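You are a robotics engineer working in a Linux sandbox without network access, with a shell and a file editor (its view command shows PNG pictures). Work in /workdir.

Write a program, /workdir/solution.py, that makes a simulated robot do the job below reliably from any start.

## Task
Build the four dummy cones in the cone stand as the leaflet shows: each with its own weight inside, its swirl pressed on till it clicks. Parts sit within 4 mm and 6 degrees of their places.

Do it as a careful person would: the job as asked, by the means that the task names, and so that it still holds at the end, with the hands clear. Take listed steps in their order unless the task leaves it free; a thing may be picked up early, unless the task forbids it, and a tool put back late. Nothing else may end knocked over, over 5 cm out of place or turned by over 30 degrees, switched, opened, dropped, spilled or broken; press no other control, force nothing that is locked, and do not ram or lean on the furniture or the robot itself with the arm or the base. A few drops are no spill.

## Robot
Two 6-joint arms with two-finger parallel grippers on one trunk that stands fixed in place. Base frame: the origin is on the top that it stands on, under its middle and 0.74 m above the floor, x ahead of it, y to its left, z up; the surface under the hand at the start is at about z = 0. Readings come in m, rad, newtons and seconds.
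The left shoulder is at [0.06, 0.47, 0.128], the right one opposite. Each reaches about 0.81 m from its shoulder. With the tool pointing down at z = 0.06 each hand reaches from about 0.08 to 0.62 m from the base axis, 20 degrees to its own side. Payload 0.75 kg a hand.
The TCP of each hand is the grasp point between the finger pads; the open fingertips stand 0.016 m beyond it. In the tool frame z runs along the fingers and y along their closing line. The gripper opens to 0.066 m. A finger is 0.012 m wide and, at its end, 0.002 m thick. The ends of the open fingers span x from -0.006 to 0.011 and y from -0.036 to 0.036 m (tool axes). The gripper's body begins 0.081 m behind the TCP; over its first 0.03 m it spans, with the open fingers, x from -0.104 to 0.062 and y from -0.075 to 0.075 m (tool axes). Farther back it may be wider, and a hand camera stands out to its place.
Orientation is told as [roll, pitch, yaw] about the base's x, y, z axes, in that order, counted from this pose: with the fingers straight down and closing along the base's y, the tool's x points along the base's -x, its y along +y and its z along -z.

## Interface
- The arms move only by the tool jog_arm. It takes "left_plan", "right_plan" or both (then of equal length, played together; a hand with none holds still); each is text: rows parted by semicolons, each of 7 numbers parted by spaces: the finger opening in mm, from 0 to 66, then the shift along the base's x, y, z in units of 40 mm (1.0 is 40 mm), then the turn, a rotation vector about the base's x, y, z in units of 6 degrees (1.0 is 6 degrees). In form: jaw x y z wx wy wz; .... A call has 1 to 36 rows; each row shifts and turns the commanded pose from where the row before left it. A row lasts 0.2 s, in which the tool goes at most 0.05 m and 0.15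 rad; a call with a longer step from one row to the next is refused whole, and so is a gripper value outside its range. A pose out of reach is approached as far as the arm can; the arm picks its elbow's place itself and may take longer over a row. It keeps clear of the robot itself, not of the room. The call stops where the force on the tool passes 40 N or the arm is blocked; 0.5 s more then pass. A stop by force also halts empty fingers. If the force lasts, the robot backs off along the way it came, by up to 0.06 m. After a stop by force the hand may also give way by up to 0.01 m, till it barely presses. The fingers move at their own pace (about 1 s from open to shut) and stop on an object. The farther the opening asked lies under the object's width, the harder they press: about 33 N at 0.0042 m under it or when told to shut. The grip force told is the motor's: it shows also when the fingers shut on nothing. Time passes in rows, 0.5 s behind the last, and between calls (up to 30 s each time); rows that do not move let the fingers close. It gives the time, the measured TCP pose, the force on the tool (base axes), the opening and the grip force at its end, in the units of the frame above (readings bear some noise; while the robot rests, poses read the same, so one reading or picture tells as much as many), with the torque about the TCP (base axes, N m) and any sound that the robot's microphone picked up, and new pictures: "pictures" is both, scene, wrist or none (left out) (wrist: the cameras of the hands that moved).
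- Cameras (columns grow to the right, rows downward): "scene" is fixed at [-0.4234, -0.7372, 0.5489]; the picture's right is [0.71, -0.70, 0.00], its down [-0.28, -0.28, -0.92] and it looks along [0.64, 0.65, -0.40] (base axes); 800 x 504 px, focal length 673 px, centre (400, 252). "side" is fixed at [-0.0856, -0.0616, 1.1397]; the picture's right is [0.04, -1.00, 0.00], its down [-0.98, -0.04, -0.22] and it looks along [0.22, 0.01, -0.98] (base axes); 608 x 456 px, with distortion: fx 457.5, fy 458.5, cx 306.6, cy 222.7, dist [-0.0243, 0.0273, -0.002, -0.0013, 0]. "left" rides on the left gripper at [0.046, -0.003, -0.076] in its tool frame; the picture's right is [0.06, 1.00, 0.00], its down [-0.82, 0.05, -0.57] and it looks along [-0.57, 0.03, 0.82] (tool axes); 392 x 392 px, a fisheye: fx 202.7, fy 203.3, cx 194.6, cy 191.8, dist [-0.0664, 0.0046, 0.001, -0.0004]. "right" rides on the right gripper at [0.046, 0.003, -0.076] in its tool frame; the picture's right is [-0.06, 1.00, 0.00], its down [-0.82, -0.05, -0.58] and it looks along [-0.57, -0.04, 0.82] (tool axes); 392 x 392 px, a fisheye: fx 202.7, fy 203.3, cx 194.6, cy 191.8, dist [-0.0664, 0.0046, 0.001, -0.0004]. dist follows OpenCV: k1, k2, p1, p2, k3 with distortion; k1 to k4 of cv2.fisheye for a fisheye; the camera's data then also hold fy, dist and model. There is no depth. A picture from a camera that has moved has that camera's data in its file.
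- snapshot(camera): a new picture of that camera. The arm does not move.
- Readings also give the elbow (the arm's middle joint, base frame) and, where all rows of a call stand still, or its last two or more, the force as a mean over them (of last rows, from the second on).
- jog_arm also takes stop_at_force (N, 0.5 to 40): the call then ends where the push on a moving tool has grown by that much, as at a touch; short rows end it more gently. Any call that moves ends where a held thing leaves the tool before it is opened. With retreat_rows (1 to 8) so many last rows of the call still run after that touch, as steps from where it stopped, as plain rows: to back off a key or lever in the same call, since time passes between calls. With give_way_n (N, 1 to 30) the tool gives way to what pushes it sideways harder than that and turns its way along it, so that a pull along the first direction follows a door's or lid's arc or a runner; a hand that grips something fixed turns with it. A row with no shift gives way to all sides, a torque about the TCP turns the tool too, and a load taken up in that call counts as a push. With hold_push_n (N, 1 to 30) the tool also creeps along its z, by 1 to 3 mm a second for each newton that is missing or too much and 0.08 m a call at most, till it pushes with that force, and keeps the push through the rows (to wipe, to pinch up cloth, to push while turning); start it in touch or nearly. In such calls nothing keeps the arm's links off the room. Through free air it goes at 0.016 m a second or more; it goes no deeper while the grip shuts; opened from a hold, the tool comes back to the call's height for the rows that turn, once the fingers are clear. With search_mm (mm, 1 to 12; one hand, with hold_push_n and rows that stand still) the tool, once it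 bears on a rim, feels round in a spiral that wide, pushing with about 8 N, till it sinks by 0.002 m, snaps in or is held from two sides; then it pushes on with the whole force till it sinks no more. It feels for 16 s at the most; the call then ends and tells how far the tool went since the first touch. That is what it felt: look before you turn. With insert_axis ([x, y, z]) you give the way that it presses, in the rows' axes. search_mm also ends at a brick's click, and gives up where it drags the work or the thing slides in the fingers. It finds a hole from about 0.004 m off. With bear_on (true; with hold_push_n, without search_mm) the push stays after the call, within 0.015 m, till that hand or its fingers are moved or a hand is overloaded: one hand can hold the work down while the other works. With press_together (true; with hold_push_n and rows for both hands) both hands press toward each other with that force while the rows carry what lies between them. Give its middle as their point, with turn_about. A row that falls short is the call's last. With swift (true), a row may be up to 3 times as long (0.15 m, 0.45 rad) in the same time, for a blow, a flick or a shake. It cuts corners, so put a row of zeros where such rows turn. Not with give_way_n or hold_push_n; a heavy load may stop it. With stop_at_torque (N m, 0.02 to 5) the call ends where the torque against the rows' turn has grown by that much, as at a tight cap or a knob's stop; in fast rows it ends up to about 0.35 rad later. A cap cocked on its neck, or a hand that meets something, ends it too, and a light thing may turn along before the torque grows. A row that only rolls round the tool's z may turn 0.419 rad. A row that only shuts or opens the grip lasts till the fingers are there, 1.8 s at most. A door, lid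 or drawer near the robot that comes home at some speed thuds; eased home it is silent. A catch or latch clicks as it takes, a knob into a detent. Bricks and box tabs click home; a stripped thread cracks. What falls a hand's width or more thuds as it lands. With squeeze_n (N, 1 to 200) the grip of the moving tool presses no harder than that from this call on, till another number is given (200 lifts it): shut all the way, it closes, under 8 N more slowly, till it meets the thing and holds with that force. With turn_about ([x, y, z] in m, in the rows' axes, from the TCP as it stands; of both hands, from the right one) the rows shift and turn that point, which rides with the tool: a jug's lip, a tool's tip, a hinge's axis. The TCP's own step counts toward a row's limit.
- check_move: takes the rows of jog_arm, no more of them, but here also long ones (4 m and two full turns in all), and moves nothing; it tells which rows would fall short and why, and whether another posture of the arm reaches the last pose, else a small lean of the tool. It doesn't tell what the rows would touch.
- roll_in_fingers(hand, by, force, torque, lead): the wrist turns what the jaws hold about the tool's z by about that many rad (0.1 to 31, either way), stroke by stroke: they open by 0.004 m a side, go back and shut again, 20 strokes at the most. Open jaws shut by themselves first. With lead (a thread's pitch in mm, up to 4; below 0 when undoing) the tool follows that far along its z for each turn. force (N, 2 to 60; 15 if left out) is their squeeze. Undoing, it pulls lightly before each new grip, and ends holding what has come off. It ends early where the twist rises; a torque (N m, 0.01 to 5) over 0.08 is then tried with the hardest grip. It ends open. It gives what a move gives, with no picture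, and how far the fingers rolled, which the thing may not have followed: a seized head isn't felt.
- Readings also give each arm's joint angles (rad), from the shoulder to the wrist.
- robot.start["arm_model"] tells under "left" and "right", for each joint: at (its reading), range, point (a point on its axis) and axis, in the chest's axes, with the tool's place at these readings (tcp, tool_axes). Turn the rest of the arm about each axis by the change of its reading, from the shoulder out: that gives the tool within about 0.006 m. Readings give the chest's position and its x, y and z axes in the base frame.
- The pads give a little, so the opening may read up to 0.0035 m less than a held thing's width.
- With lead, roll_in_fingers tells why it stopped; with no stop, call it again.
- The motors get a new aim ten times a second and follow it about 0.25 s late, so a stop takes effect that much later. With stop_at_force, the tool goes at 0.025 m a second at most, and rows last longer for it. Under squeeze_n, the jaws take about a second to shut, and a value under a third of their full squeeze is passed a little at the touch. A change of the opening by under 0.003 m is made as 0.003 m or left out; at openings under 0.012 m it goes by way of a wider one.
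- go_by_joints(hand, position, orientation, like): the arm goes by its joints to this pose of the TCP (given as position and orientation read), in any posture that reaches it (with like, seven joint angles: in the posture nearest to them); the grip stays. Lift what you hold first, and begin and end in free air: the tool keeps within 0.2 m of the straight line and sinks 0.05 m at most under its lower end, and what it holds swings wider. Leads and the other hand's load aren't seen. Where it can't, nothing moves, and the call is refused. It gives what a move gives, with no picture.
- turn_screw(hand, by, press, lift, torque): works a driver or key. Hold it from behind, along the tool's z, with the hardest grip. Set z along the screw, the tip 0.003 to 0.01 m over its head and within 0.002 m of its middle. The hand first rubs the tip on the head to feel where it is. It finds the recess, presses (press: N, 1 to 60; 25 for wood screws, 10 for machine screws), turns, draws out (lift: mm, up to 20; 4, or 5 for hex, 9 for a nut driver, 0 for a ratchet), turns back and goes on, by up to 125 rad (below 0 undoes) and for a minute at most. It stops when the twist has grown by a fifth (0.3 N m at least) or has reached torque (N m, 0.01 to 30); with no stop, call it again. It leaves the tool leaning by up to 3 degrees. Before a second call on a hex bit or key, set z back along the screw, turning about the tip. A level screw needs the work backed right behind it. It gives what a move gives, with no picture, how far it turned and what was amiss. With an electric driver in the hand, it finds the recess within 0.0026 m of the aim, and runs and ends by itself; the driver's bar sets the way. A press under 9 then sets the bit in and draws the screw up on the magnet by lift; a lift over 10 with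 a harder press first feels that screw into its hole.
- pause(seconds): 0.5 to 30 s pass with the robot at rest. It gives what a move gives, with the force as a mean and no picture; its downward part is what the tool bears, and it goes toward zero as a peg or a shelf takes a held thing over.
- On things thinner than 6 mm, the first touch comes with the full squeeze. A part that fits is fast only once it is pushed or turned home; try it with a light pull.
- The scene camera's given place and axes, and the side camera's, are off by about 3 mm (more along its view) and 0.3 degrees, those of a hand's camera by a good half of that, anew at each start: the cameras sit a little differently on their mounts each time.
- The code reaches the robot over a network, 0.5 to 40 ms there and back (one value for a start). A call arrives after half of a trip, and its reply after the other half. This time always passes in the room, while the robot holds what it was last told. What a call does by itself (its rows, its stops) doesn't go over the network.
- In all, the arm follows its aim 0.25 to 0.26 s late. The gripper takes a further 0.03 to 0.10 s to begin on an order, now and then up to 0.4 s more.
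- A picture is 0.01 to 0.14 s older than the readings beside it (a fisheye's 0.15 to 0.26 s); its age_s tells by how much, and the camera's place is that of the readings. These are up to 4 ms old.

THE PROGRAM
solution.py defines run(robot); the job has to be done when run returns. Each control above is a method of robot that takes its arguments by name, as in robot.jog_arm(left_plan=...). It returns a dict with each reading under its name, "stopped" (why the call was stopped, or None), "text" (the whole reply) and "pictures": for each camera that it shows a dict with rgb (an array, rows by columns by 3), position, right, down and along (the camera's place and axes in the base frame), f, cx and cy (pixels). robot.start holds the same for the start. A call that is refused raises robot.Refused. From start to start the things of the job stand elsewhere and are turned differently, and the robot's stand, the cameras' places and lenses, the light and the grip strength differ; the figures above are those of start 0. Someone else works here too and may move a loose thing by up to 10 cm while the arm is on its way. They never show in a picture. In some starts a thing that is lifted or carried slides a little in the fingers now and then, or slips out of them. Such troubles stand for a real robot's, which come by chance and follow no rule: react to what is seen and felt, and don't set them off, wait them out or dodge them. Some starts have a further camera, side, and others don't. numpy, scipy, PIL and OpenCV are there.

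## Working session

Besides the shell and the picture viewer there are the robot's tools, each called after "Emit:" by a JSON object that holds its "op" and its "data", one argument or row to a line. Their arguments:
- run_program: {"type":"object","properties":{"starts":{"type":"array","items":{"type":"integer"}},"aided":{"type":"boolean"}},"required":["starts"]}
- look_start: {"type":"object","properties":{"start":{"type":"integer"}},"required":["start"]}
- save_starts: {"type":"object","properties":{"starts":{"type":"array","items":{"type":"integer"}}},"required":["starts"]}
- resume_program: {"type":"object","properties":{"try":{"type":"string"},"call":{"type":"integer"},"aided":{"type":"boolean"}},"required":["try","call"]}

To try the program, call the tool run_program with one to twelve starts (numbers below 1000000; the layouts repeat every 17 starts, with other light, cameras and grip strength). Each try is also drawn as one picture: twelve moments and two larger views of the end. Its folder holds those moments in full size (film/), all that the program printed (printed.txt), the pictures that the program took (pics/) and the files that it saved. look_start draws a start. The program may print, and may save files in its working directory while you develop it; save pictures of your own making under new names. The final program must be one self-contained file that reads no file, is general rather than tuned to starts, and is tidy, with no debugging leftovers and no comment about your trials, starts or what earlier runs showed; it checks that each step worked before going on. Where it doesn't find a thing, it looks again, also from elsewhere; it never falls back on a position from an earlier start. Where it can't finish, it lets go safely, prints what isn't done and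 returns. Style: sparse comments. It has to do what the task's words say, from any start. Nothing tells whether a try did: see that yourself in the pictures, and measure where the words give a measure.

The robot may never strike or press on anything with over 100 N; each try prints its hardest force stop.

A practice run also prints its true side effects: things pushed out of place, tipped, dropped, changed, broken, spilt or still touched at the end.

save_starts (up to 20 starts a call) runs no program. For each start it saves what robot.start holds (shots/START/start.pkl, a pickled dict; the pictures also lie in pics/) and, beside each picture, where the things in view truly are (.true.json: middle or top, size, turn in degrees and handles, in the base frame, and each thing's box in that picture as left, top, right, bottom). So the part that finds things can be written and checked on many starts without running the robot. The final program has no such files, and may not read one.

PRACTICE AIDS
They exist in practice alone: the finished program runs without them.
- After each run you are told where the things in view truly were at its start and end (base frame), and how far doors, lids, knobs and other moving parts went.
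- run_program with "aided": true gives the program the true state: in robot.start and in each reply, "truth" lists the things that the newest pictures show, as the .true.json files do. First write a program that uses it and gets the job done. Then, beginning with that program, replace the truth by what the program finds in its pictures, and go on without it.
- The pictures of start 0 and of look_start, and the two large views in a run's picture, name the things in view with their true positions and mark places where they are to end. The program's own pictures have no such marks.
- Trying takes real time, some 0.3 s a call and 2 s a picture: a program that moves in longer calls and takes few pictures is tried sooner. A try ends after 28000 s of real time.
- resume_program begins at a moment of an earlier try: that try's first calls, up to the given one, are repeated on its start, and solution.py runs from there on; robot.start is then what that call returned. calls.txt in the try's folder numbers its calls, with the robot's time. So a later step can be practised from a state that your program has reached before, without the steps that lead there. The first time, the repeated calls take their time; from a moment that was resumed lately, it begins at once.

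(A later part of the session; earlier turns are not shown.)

View /workdir/sheets/026_start81133.png

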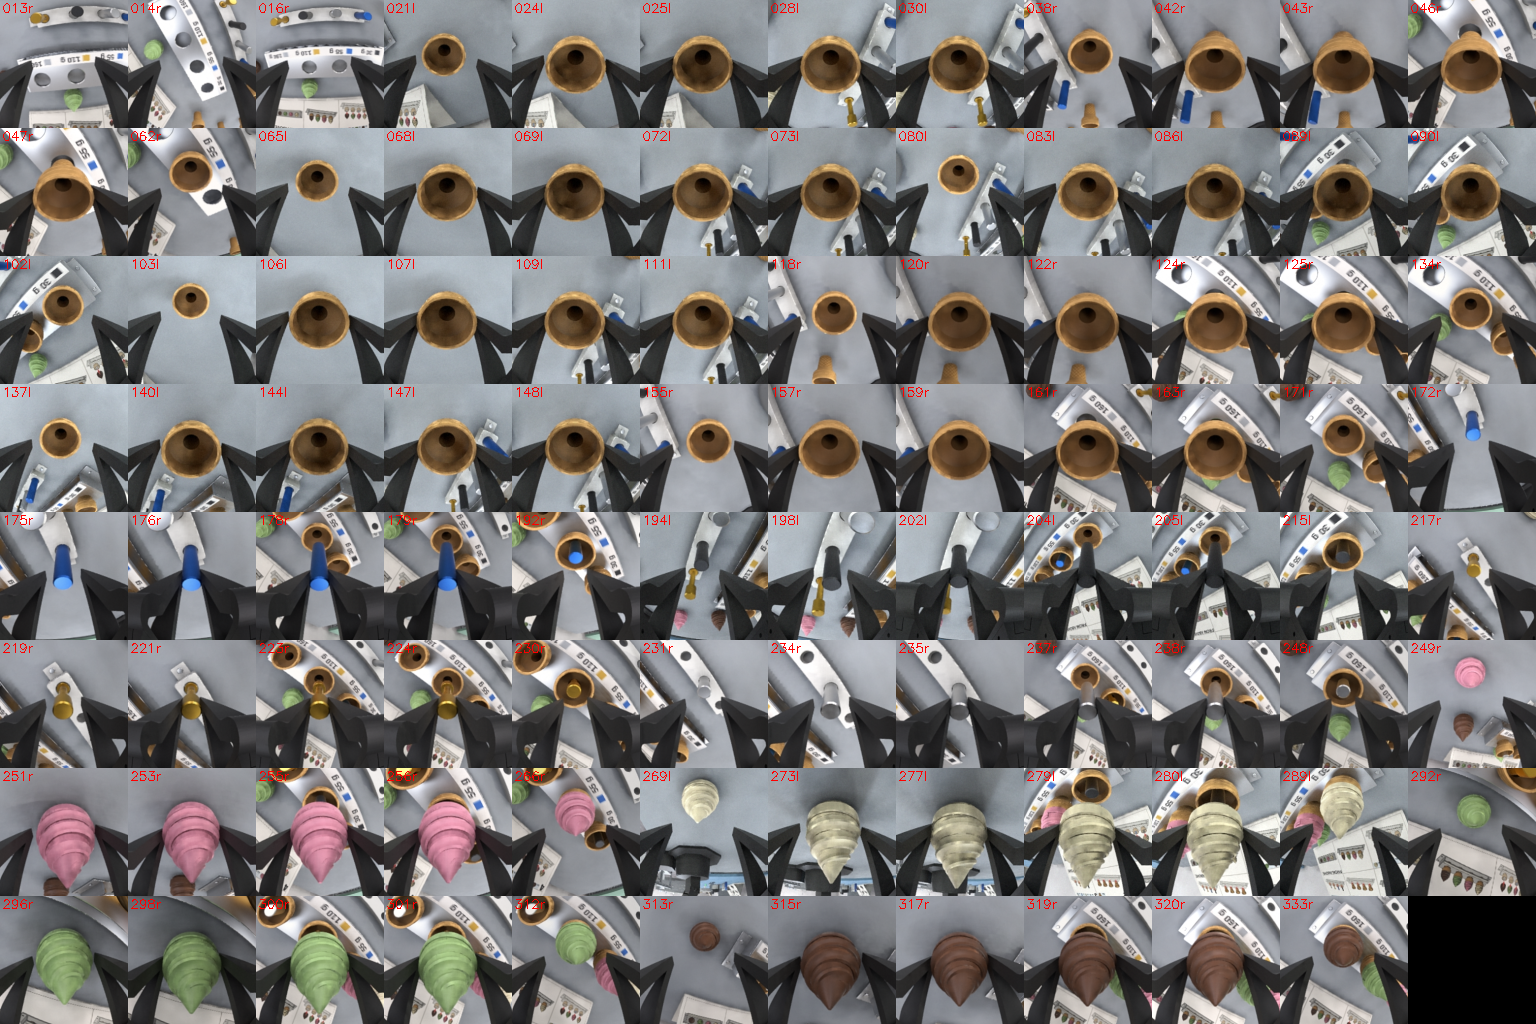

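View /workdir/sheets/026_start125.png

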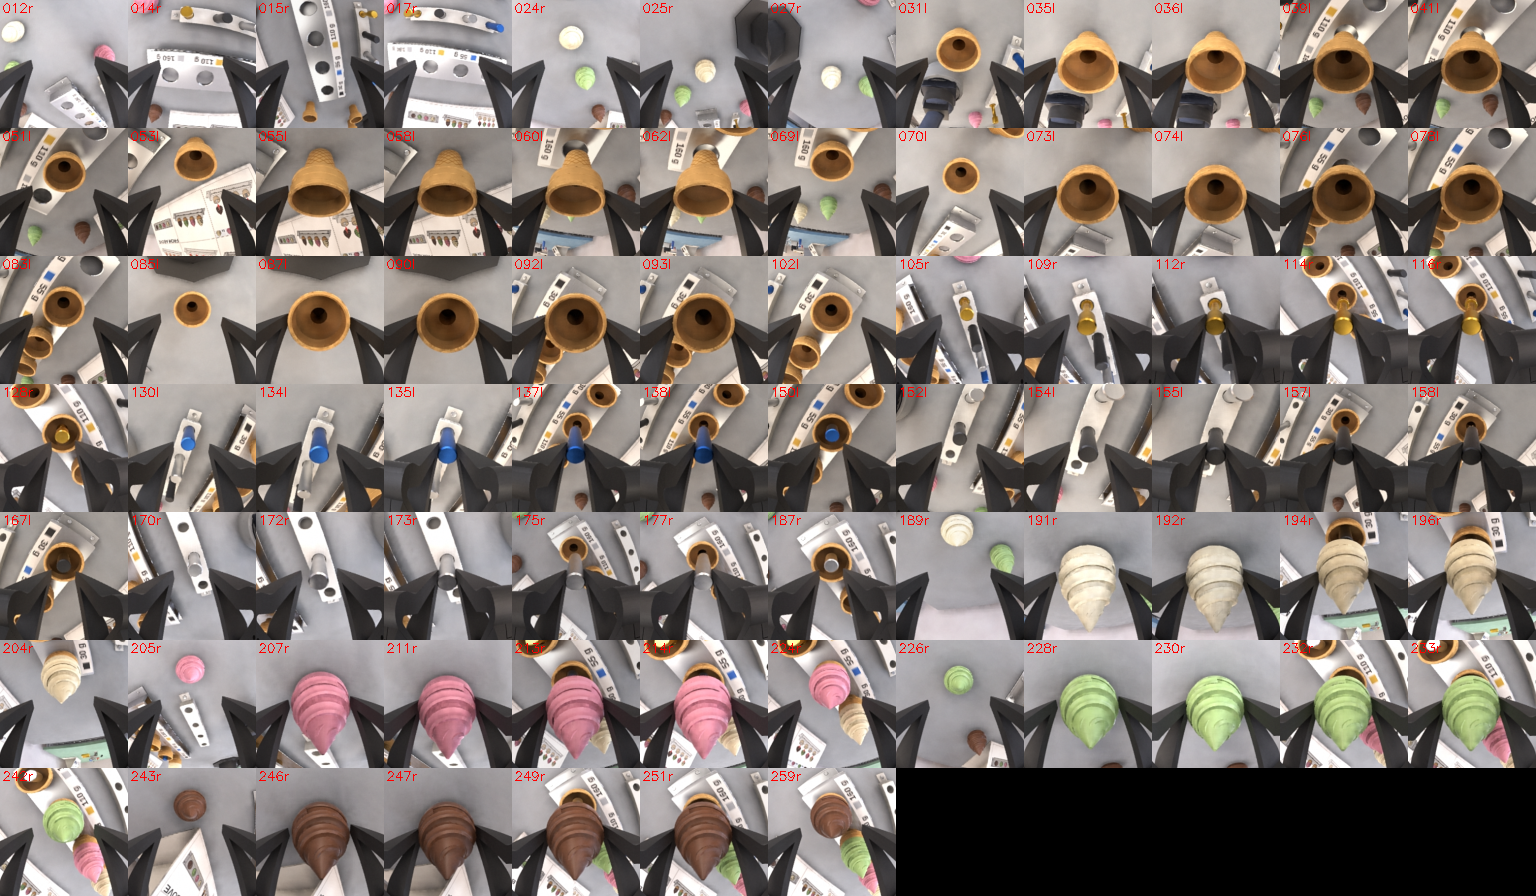

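View /workdir/sheets/026_start126.png

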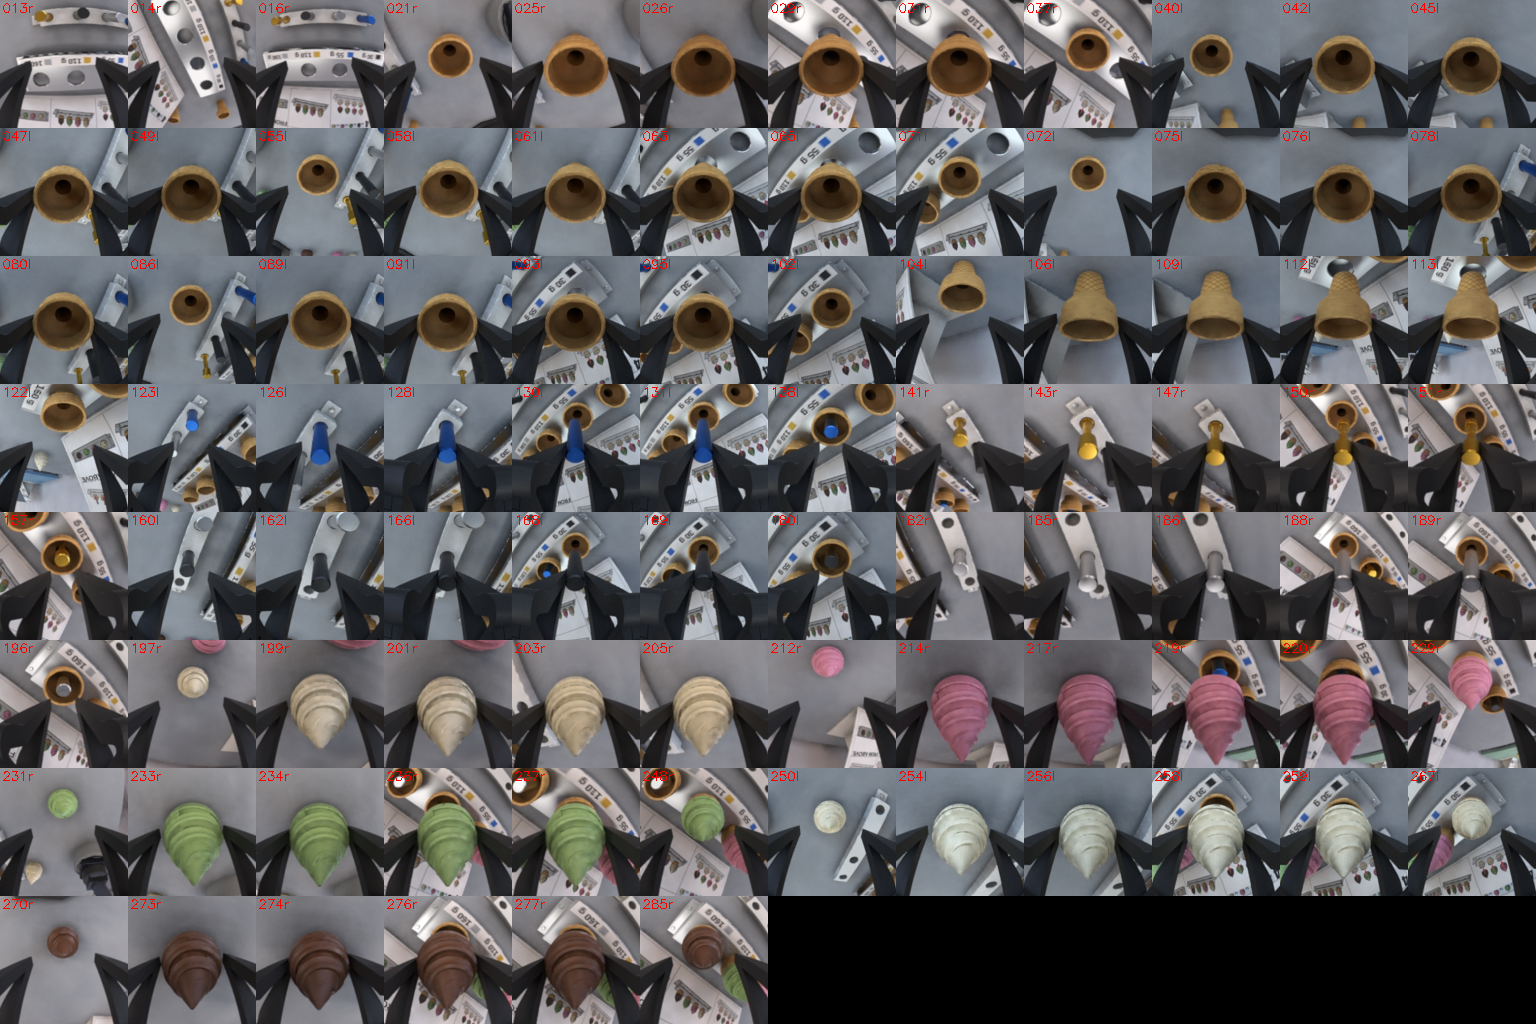

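View /workdir/sheets/026_start123.png

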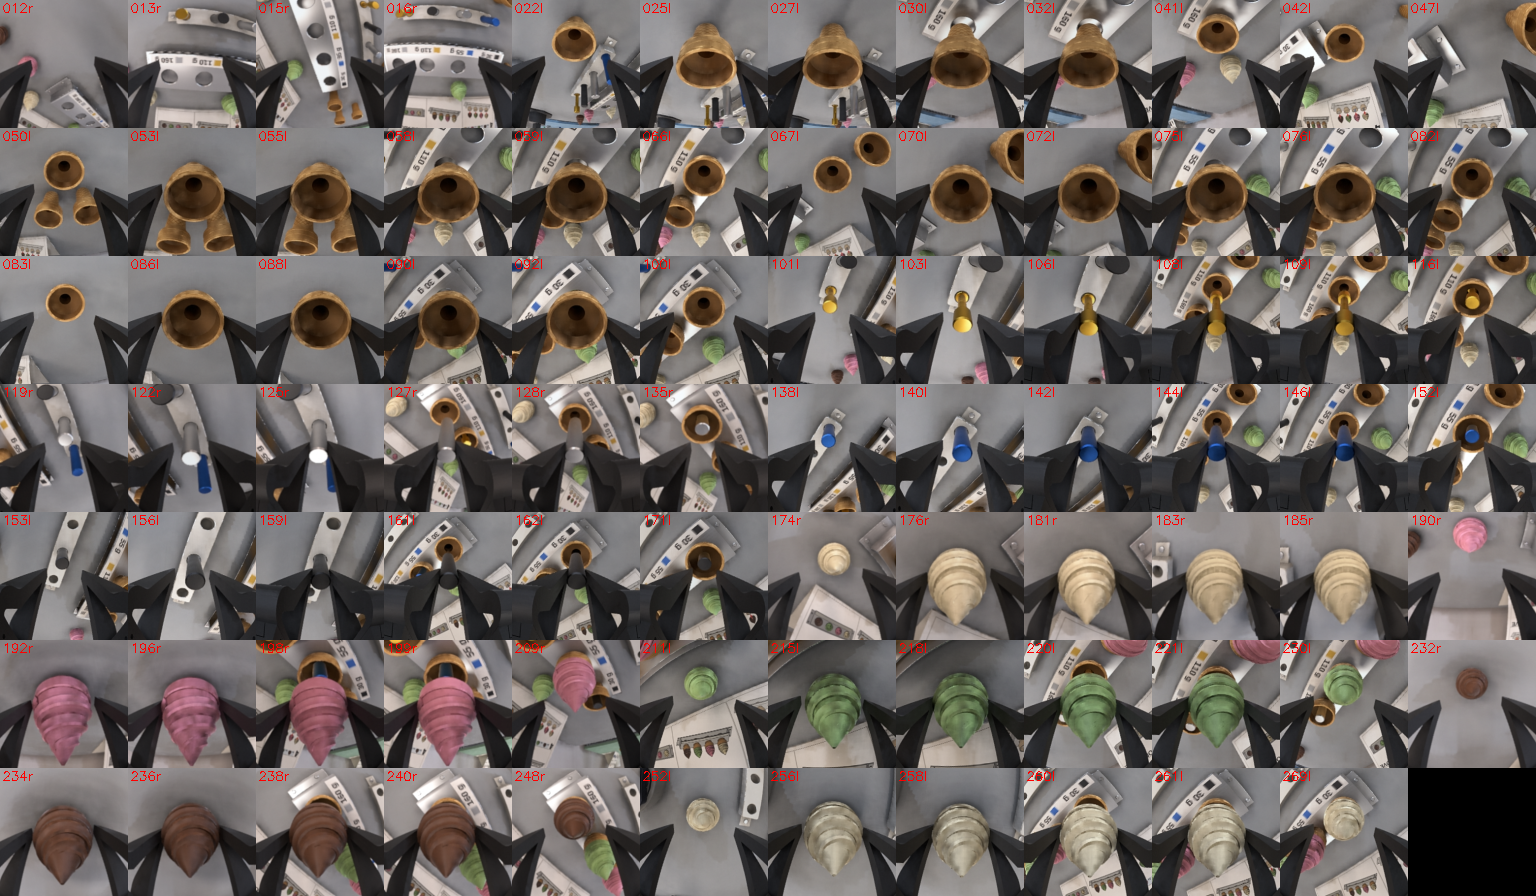

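View /workdir/sheets/026_start132.png

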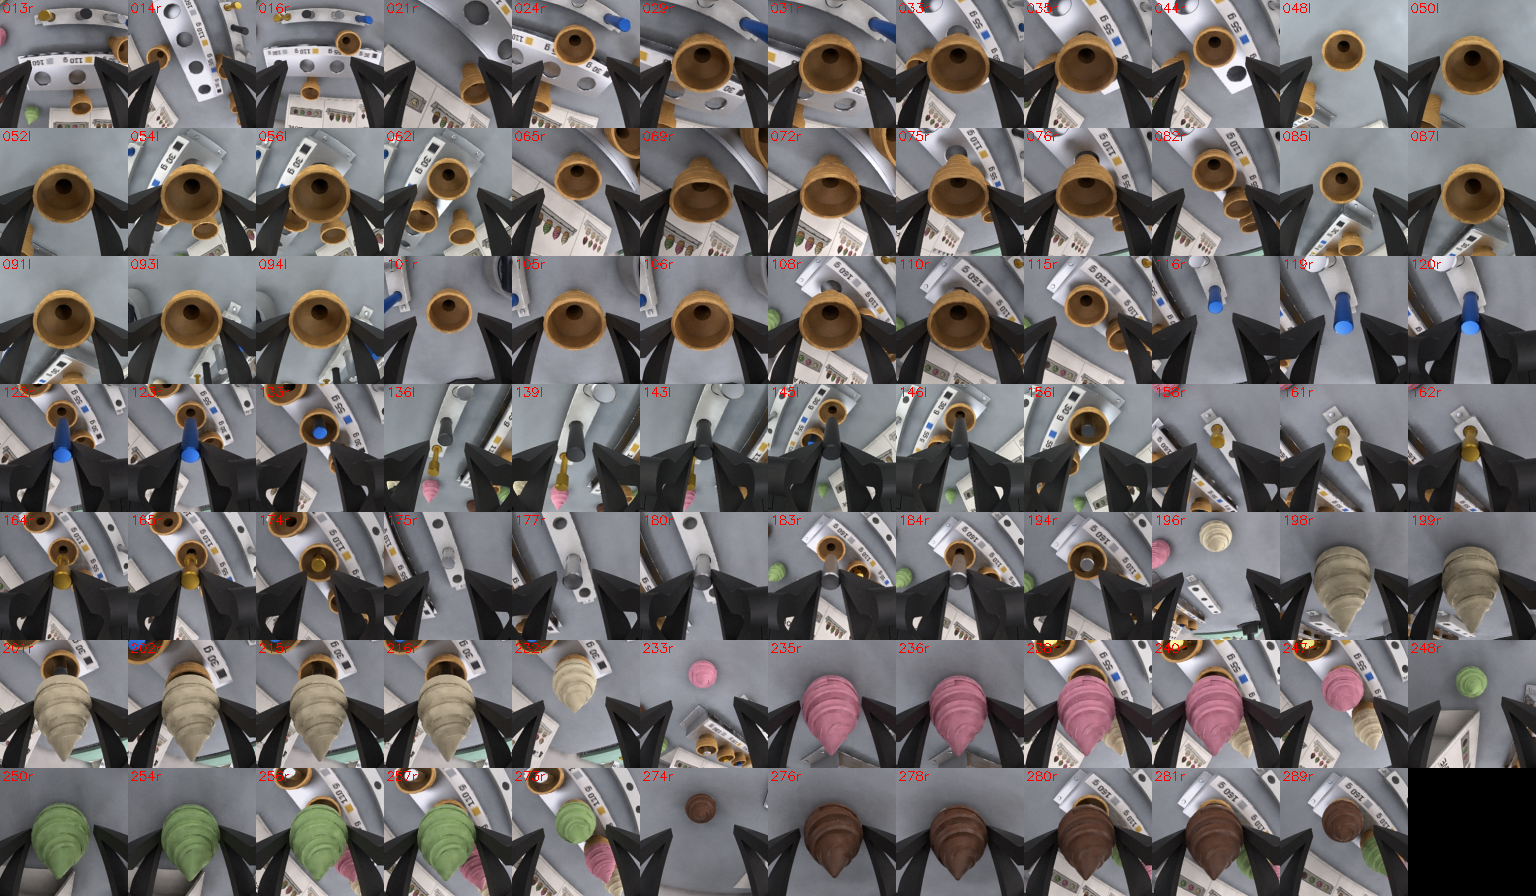

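View /workdir/sheets/026_start130.png

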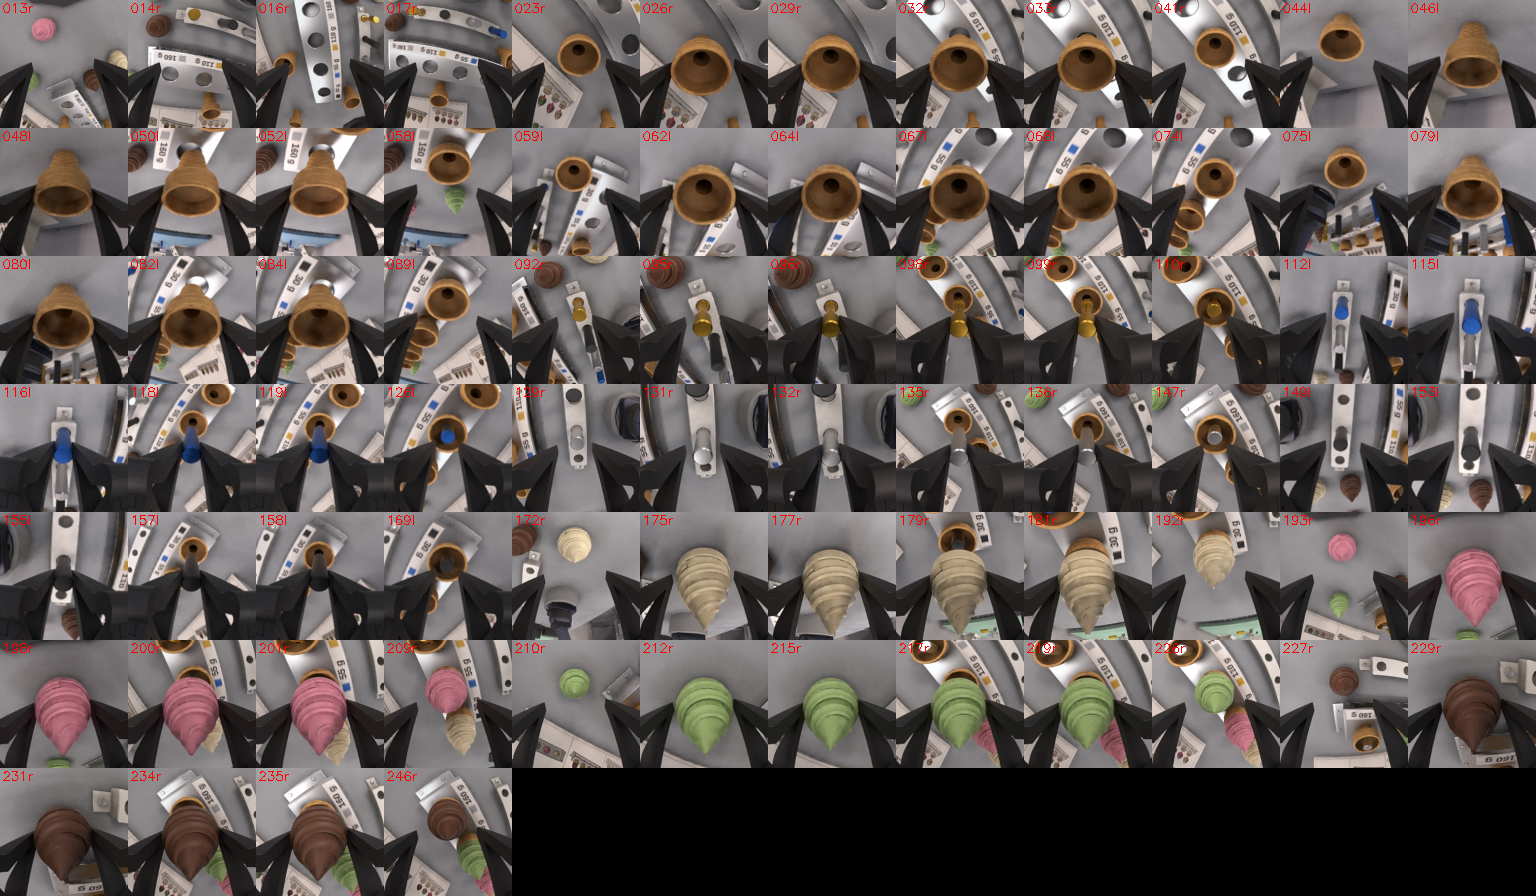

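View /workdir/sheets/026_start122.png

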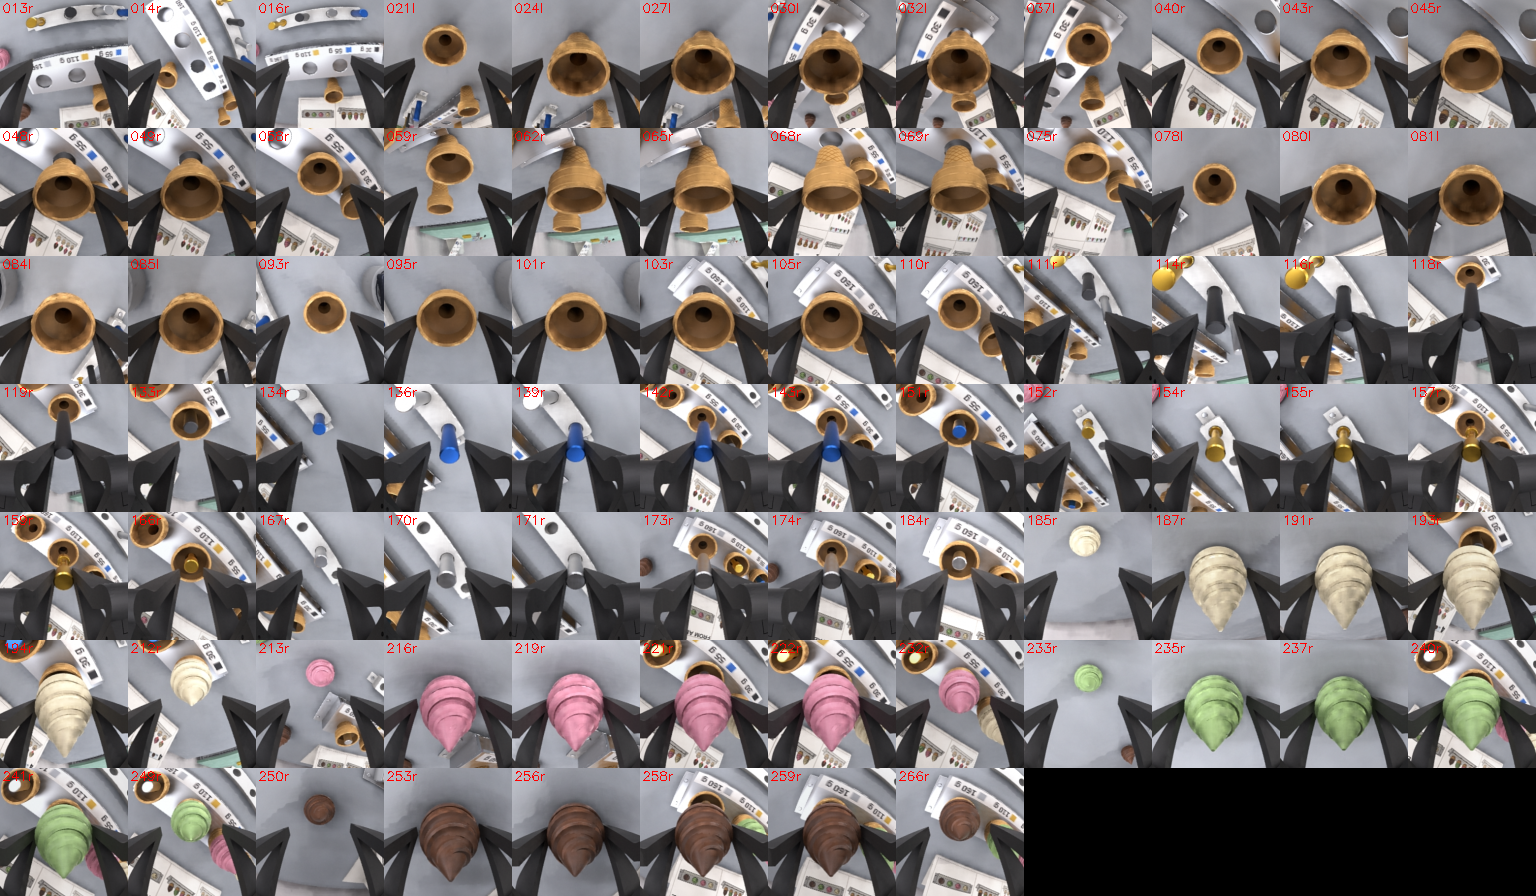

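View /workdir/sheets/026_start124.png

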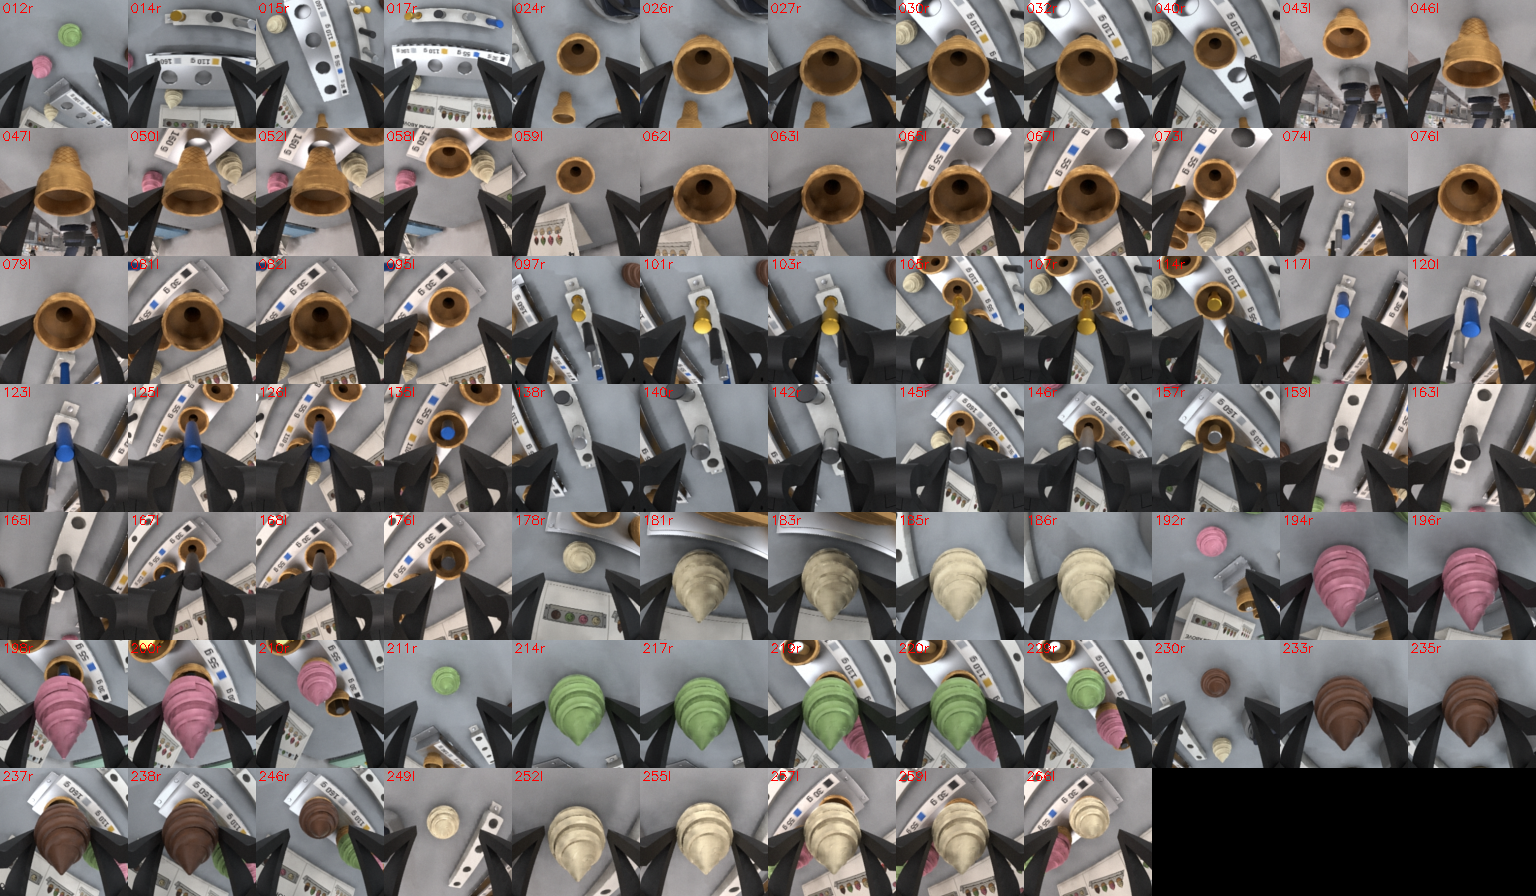

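View /workdir/sheets/026_start127.png

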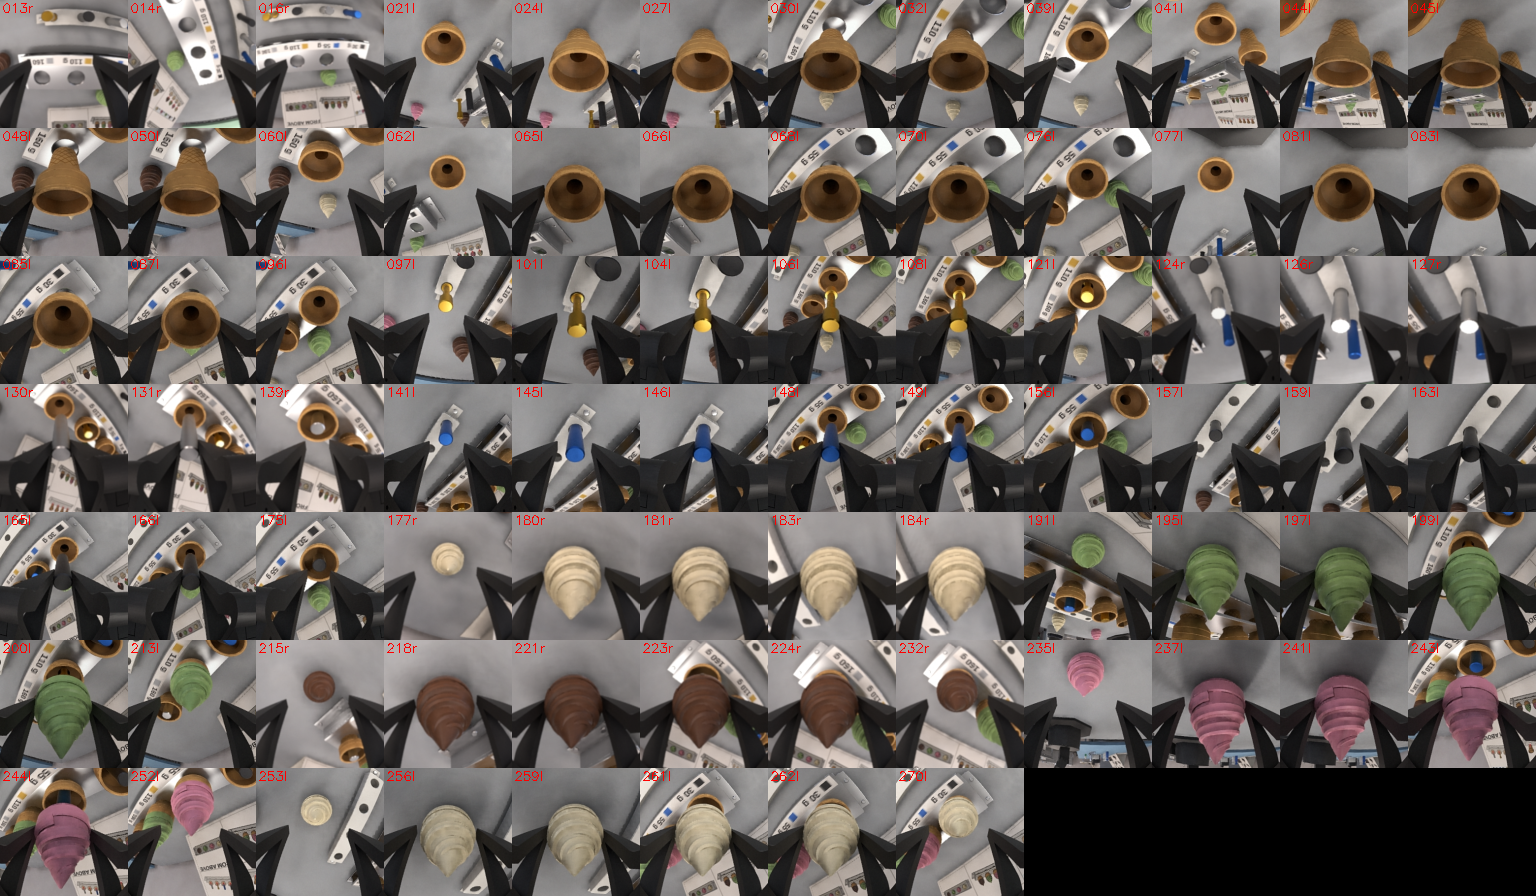

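View /workdir/sheets/026_start128.png

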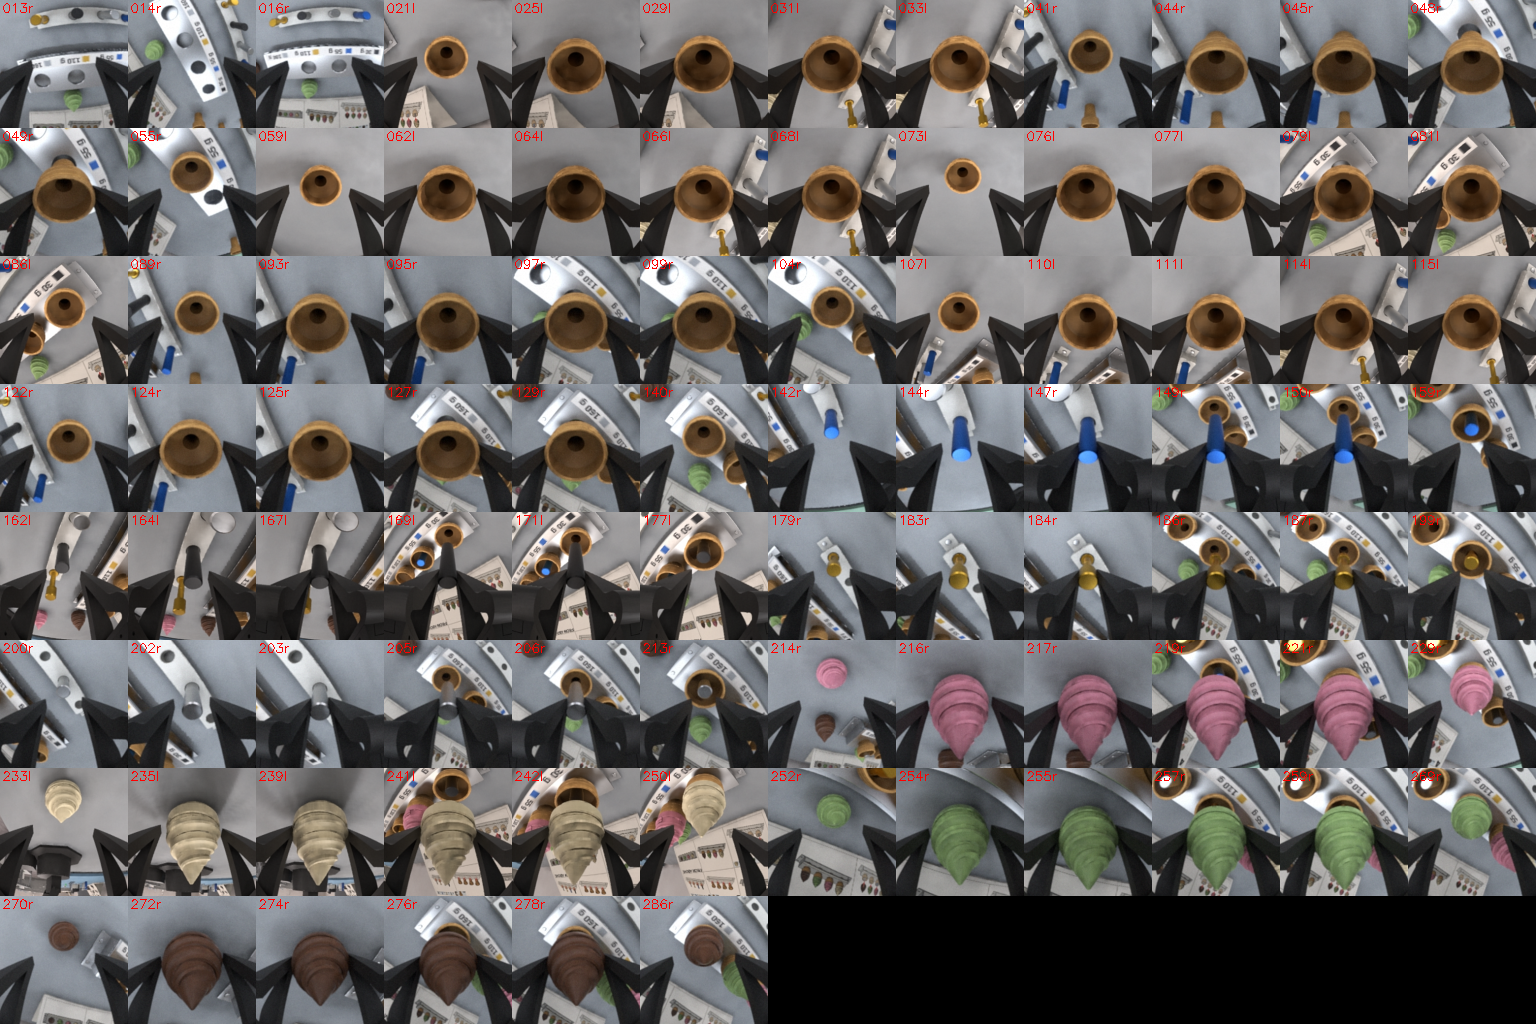

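View /workdir/sheets/026_start129.png

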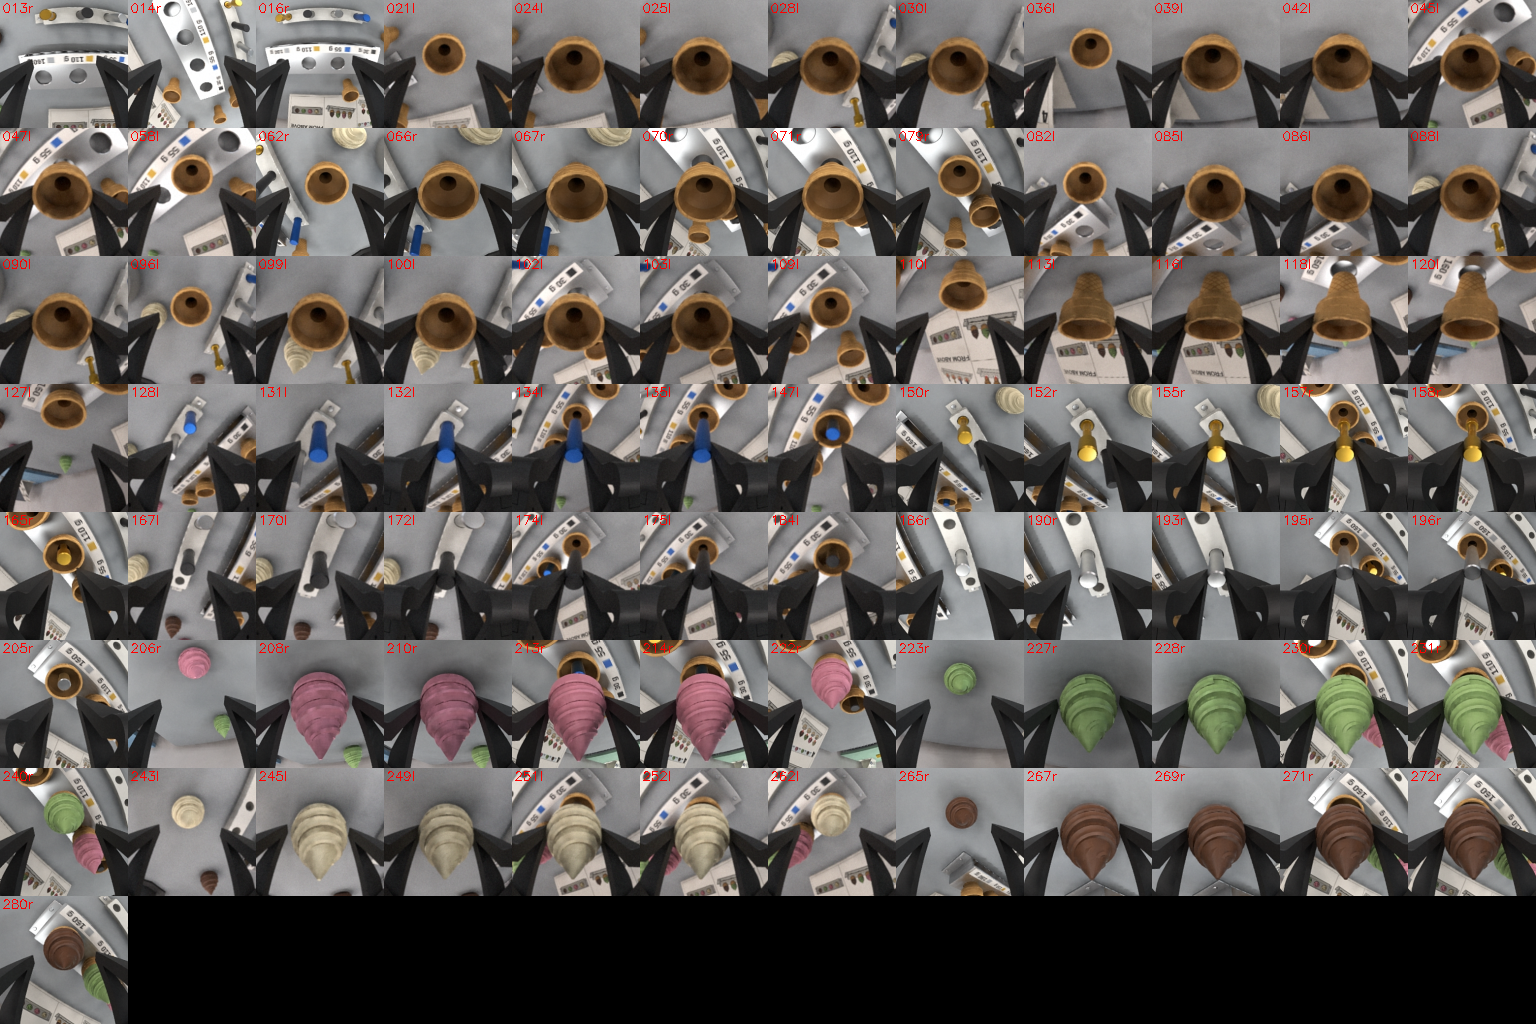

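View /workdir/sheets/026_start7131.png

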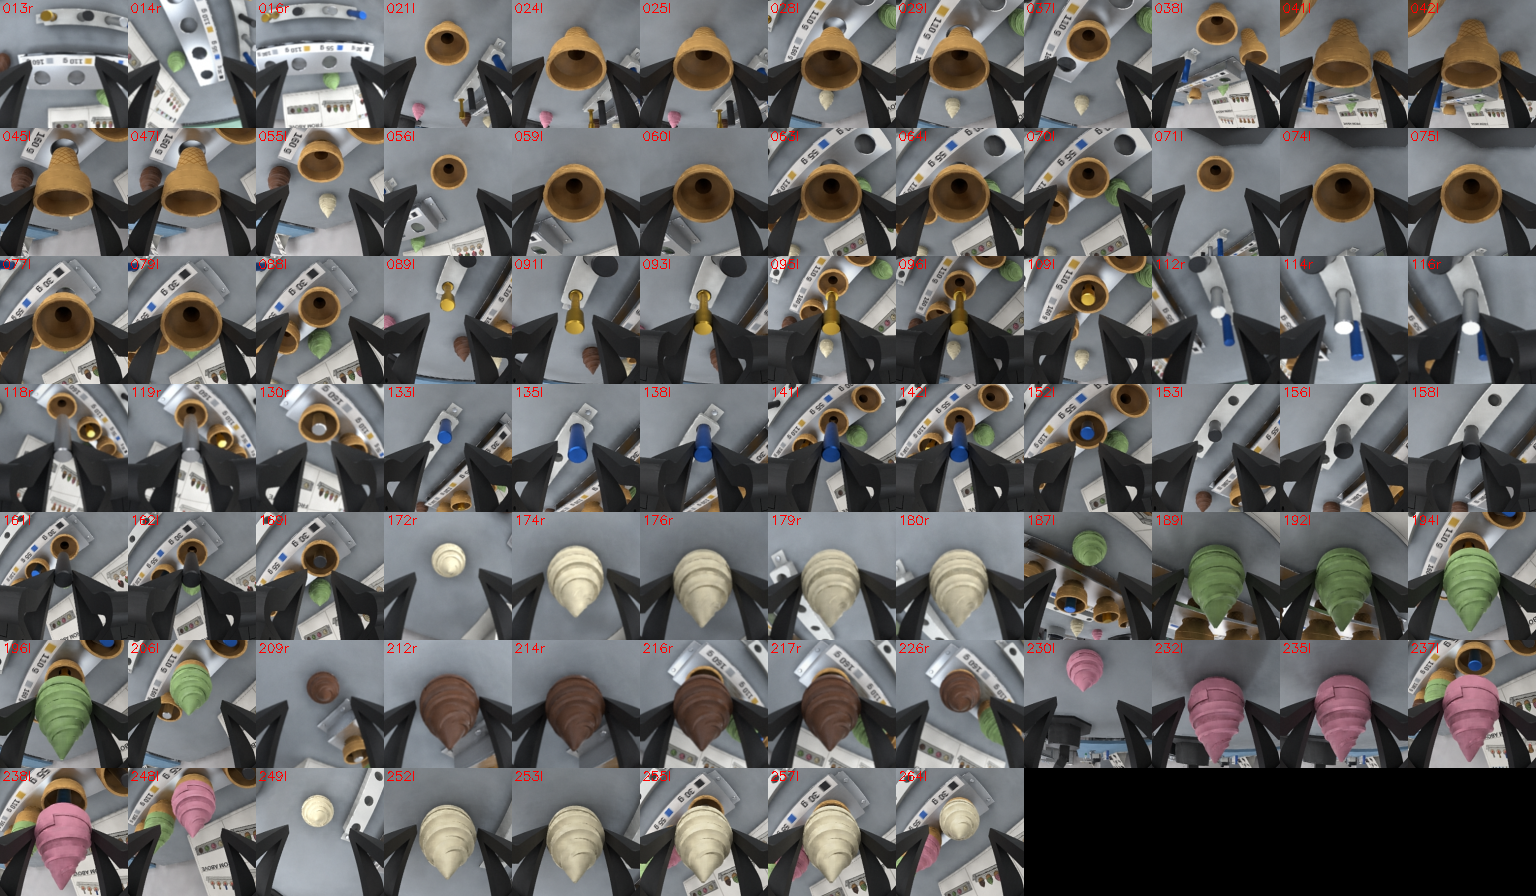

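```bash
cd /workdir && python3 - <<'EOF'
import cv2,numpy as np
d='runs/026_start81133/pics/'
cv2.imwrite('sheets/shift_check.png',np.hstack([cv2.imread(d+n+'_right.png') for n in ('043','046','047')]))
EOF
for d in runs/026_*; do cmp solution.py $d/solution.py || echo differs $d; done; grep -nE "open\(|pickle|imread|imwrite|truth|_note|DEV|np\.load|np\.save" solution.py; grep -n "print(" solution.py
```

```text
2034:            print("Not done: %s. Last trouble: %s." % (", ".join(undone), self.trouble))
2036:            print("All four cones are built.")
```

View /workdir/sheets/shift_check.png

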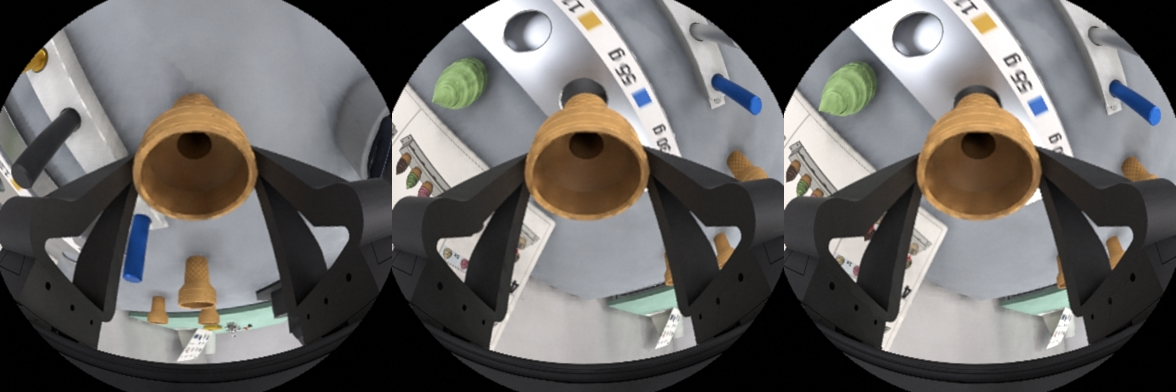

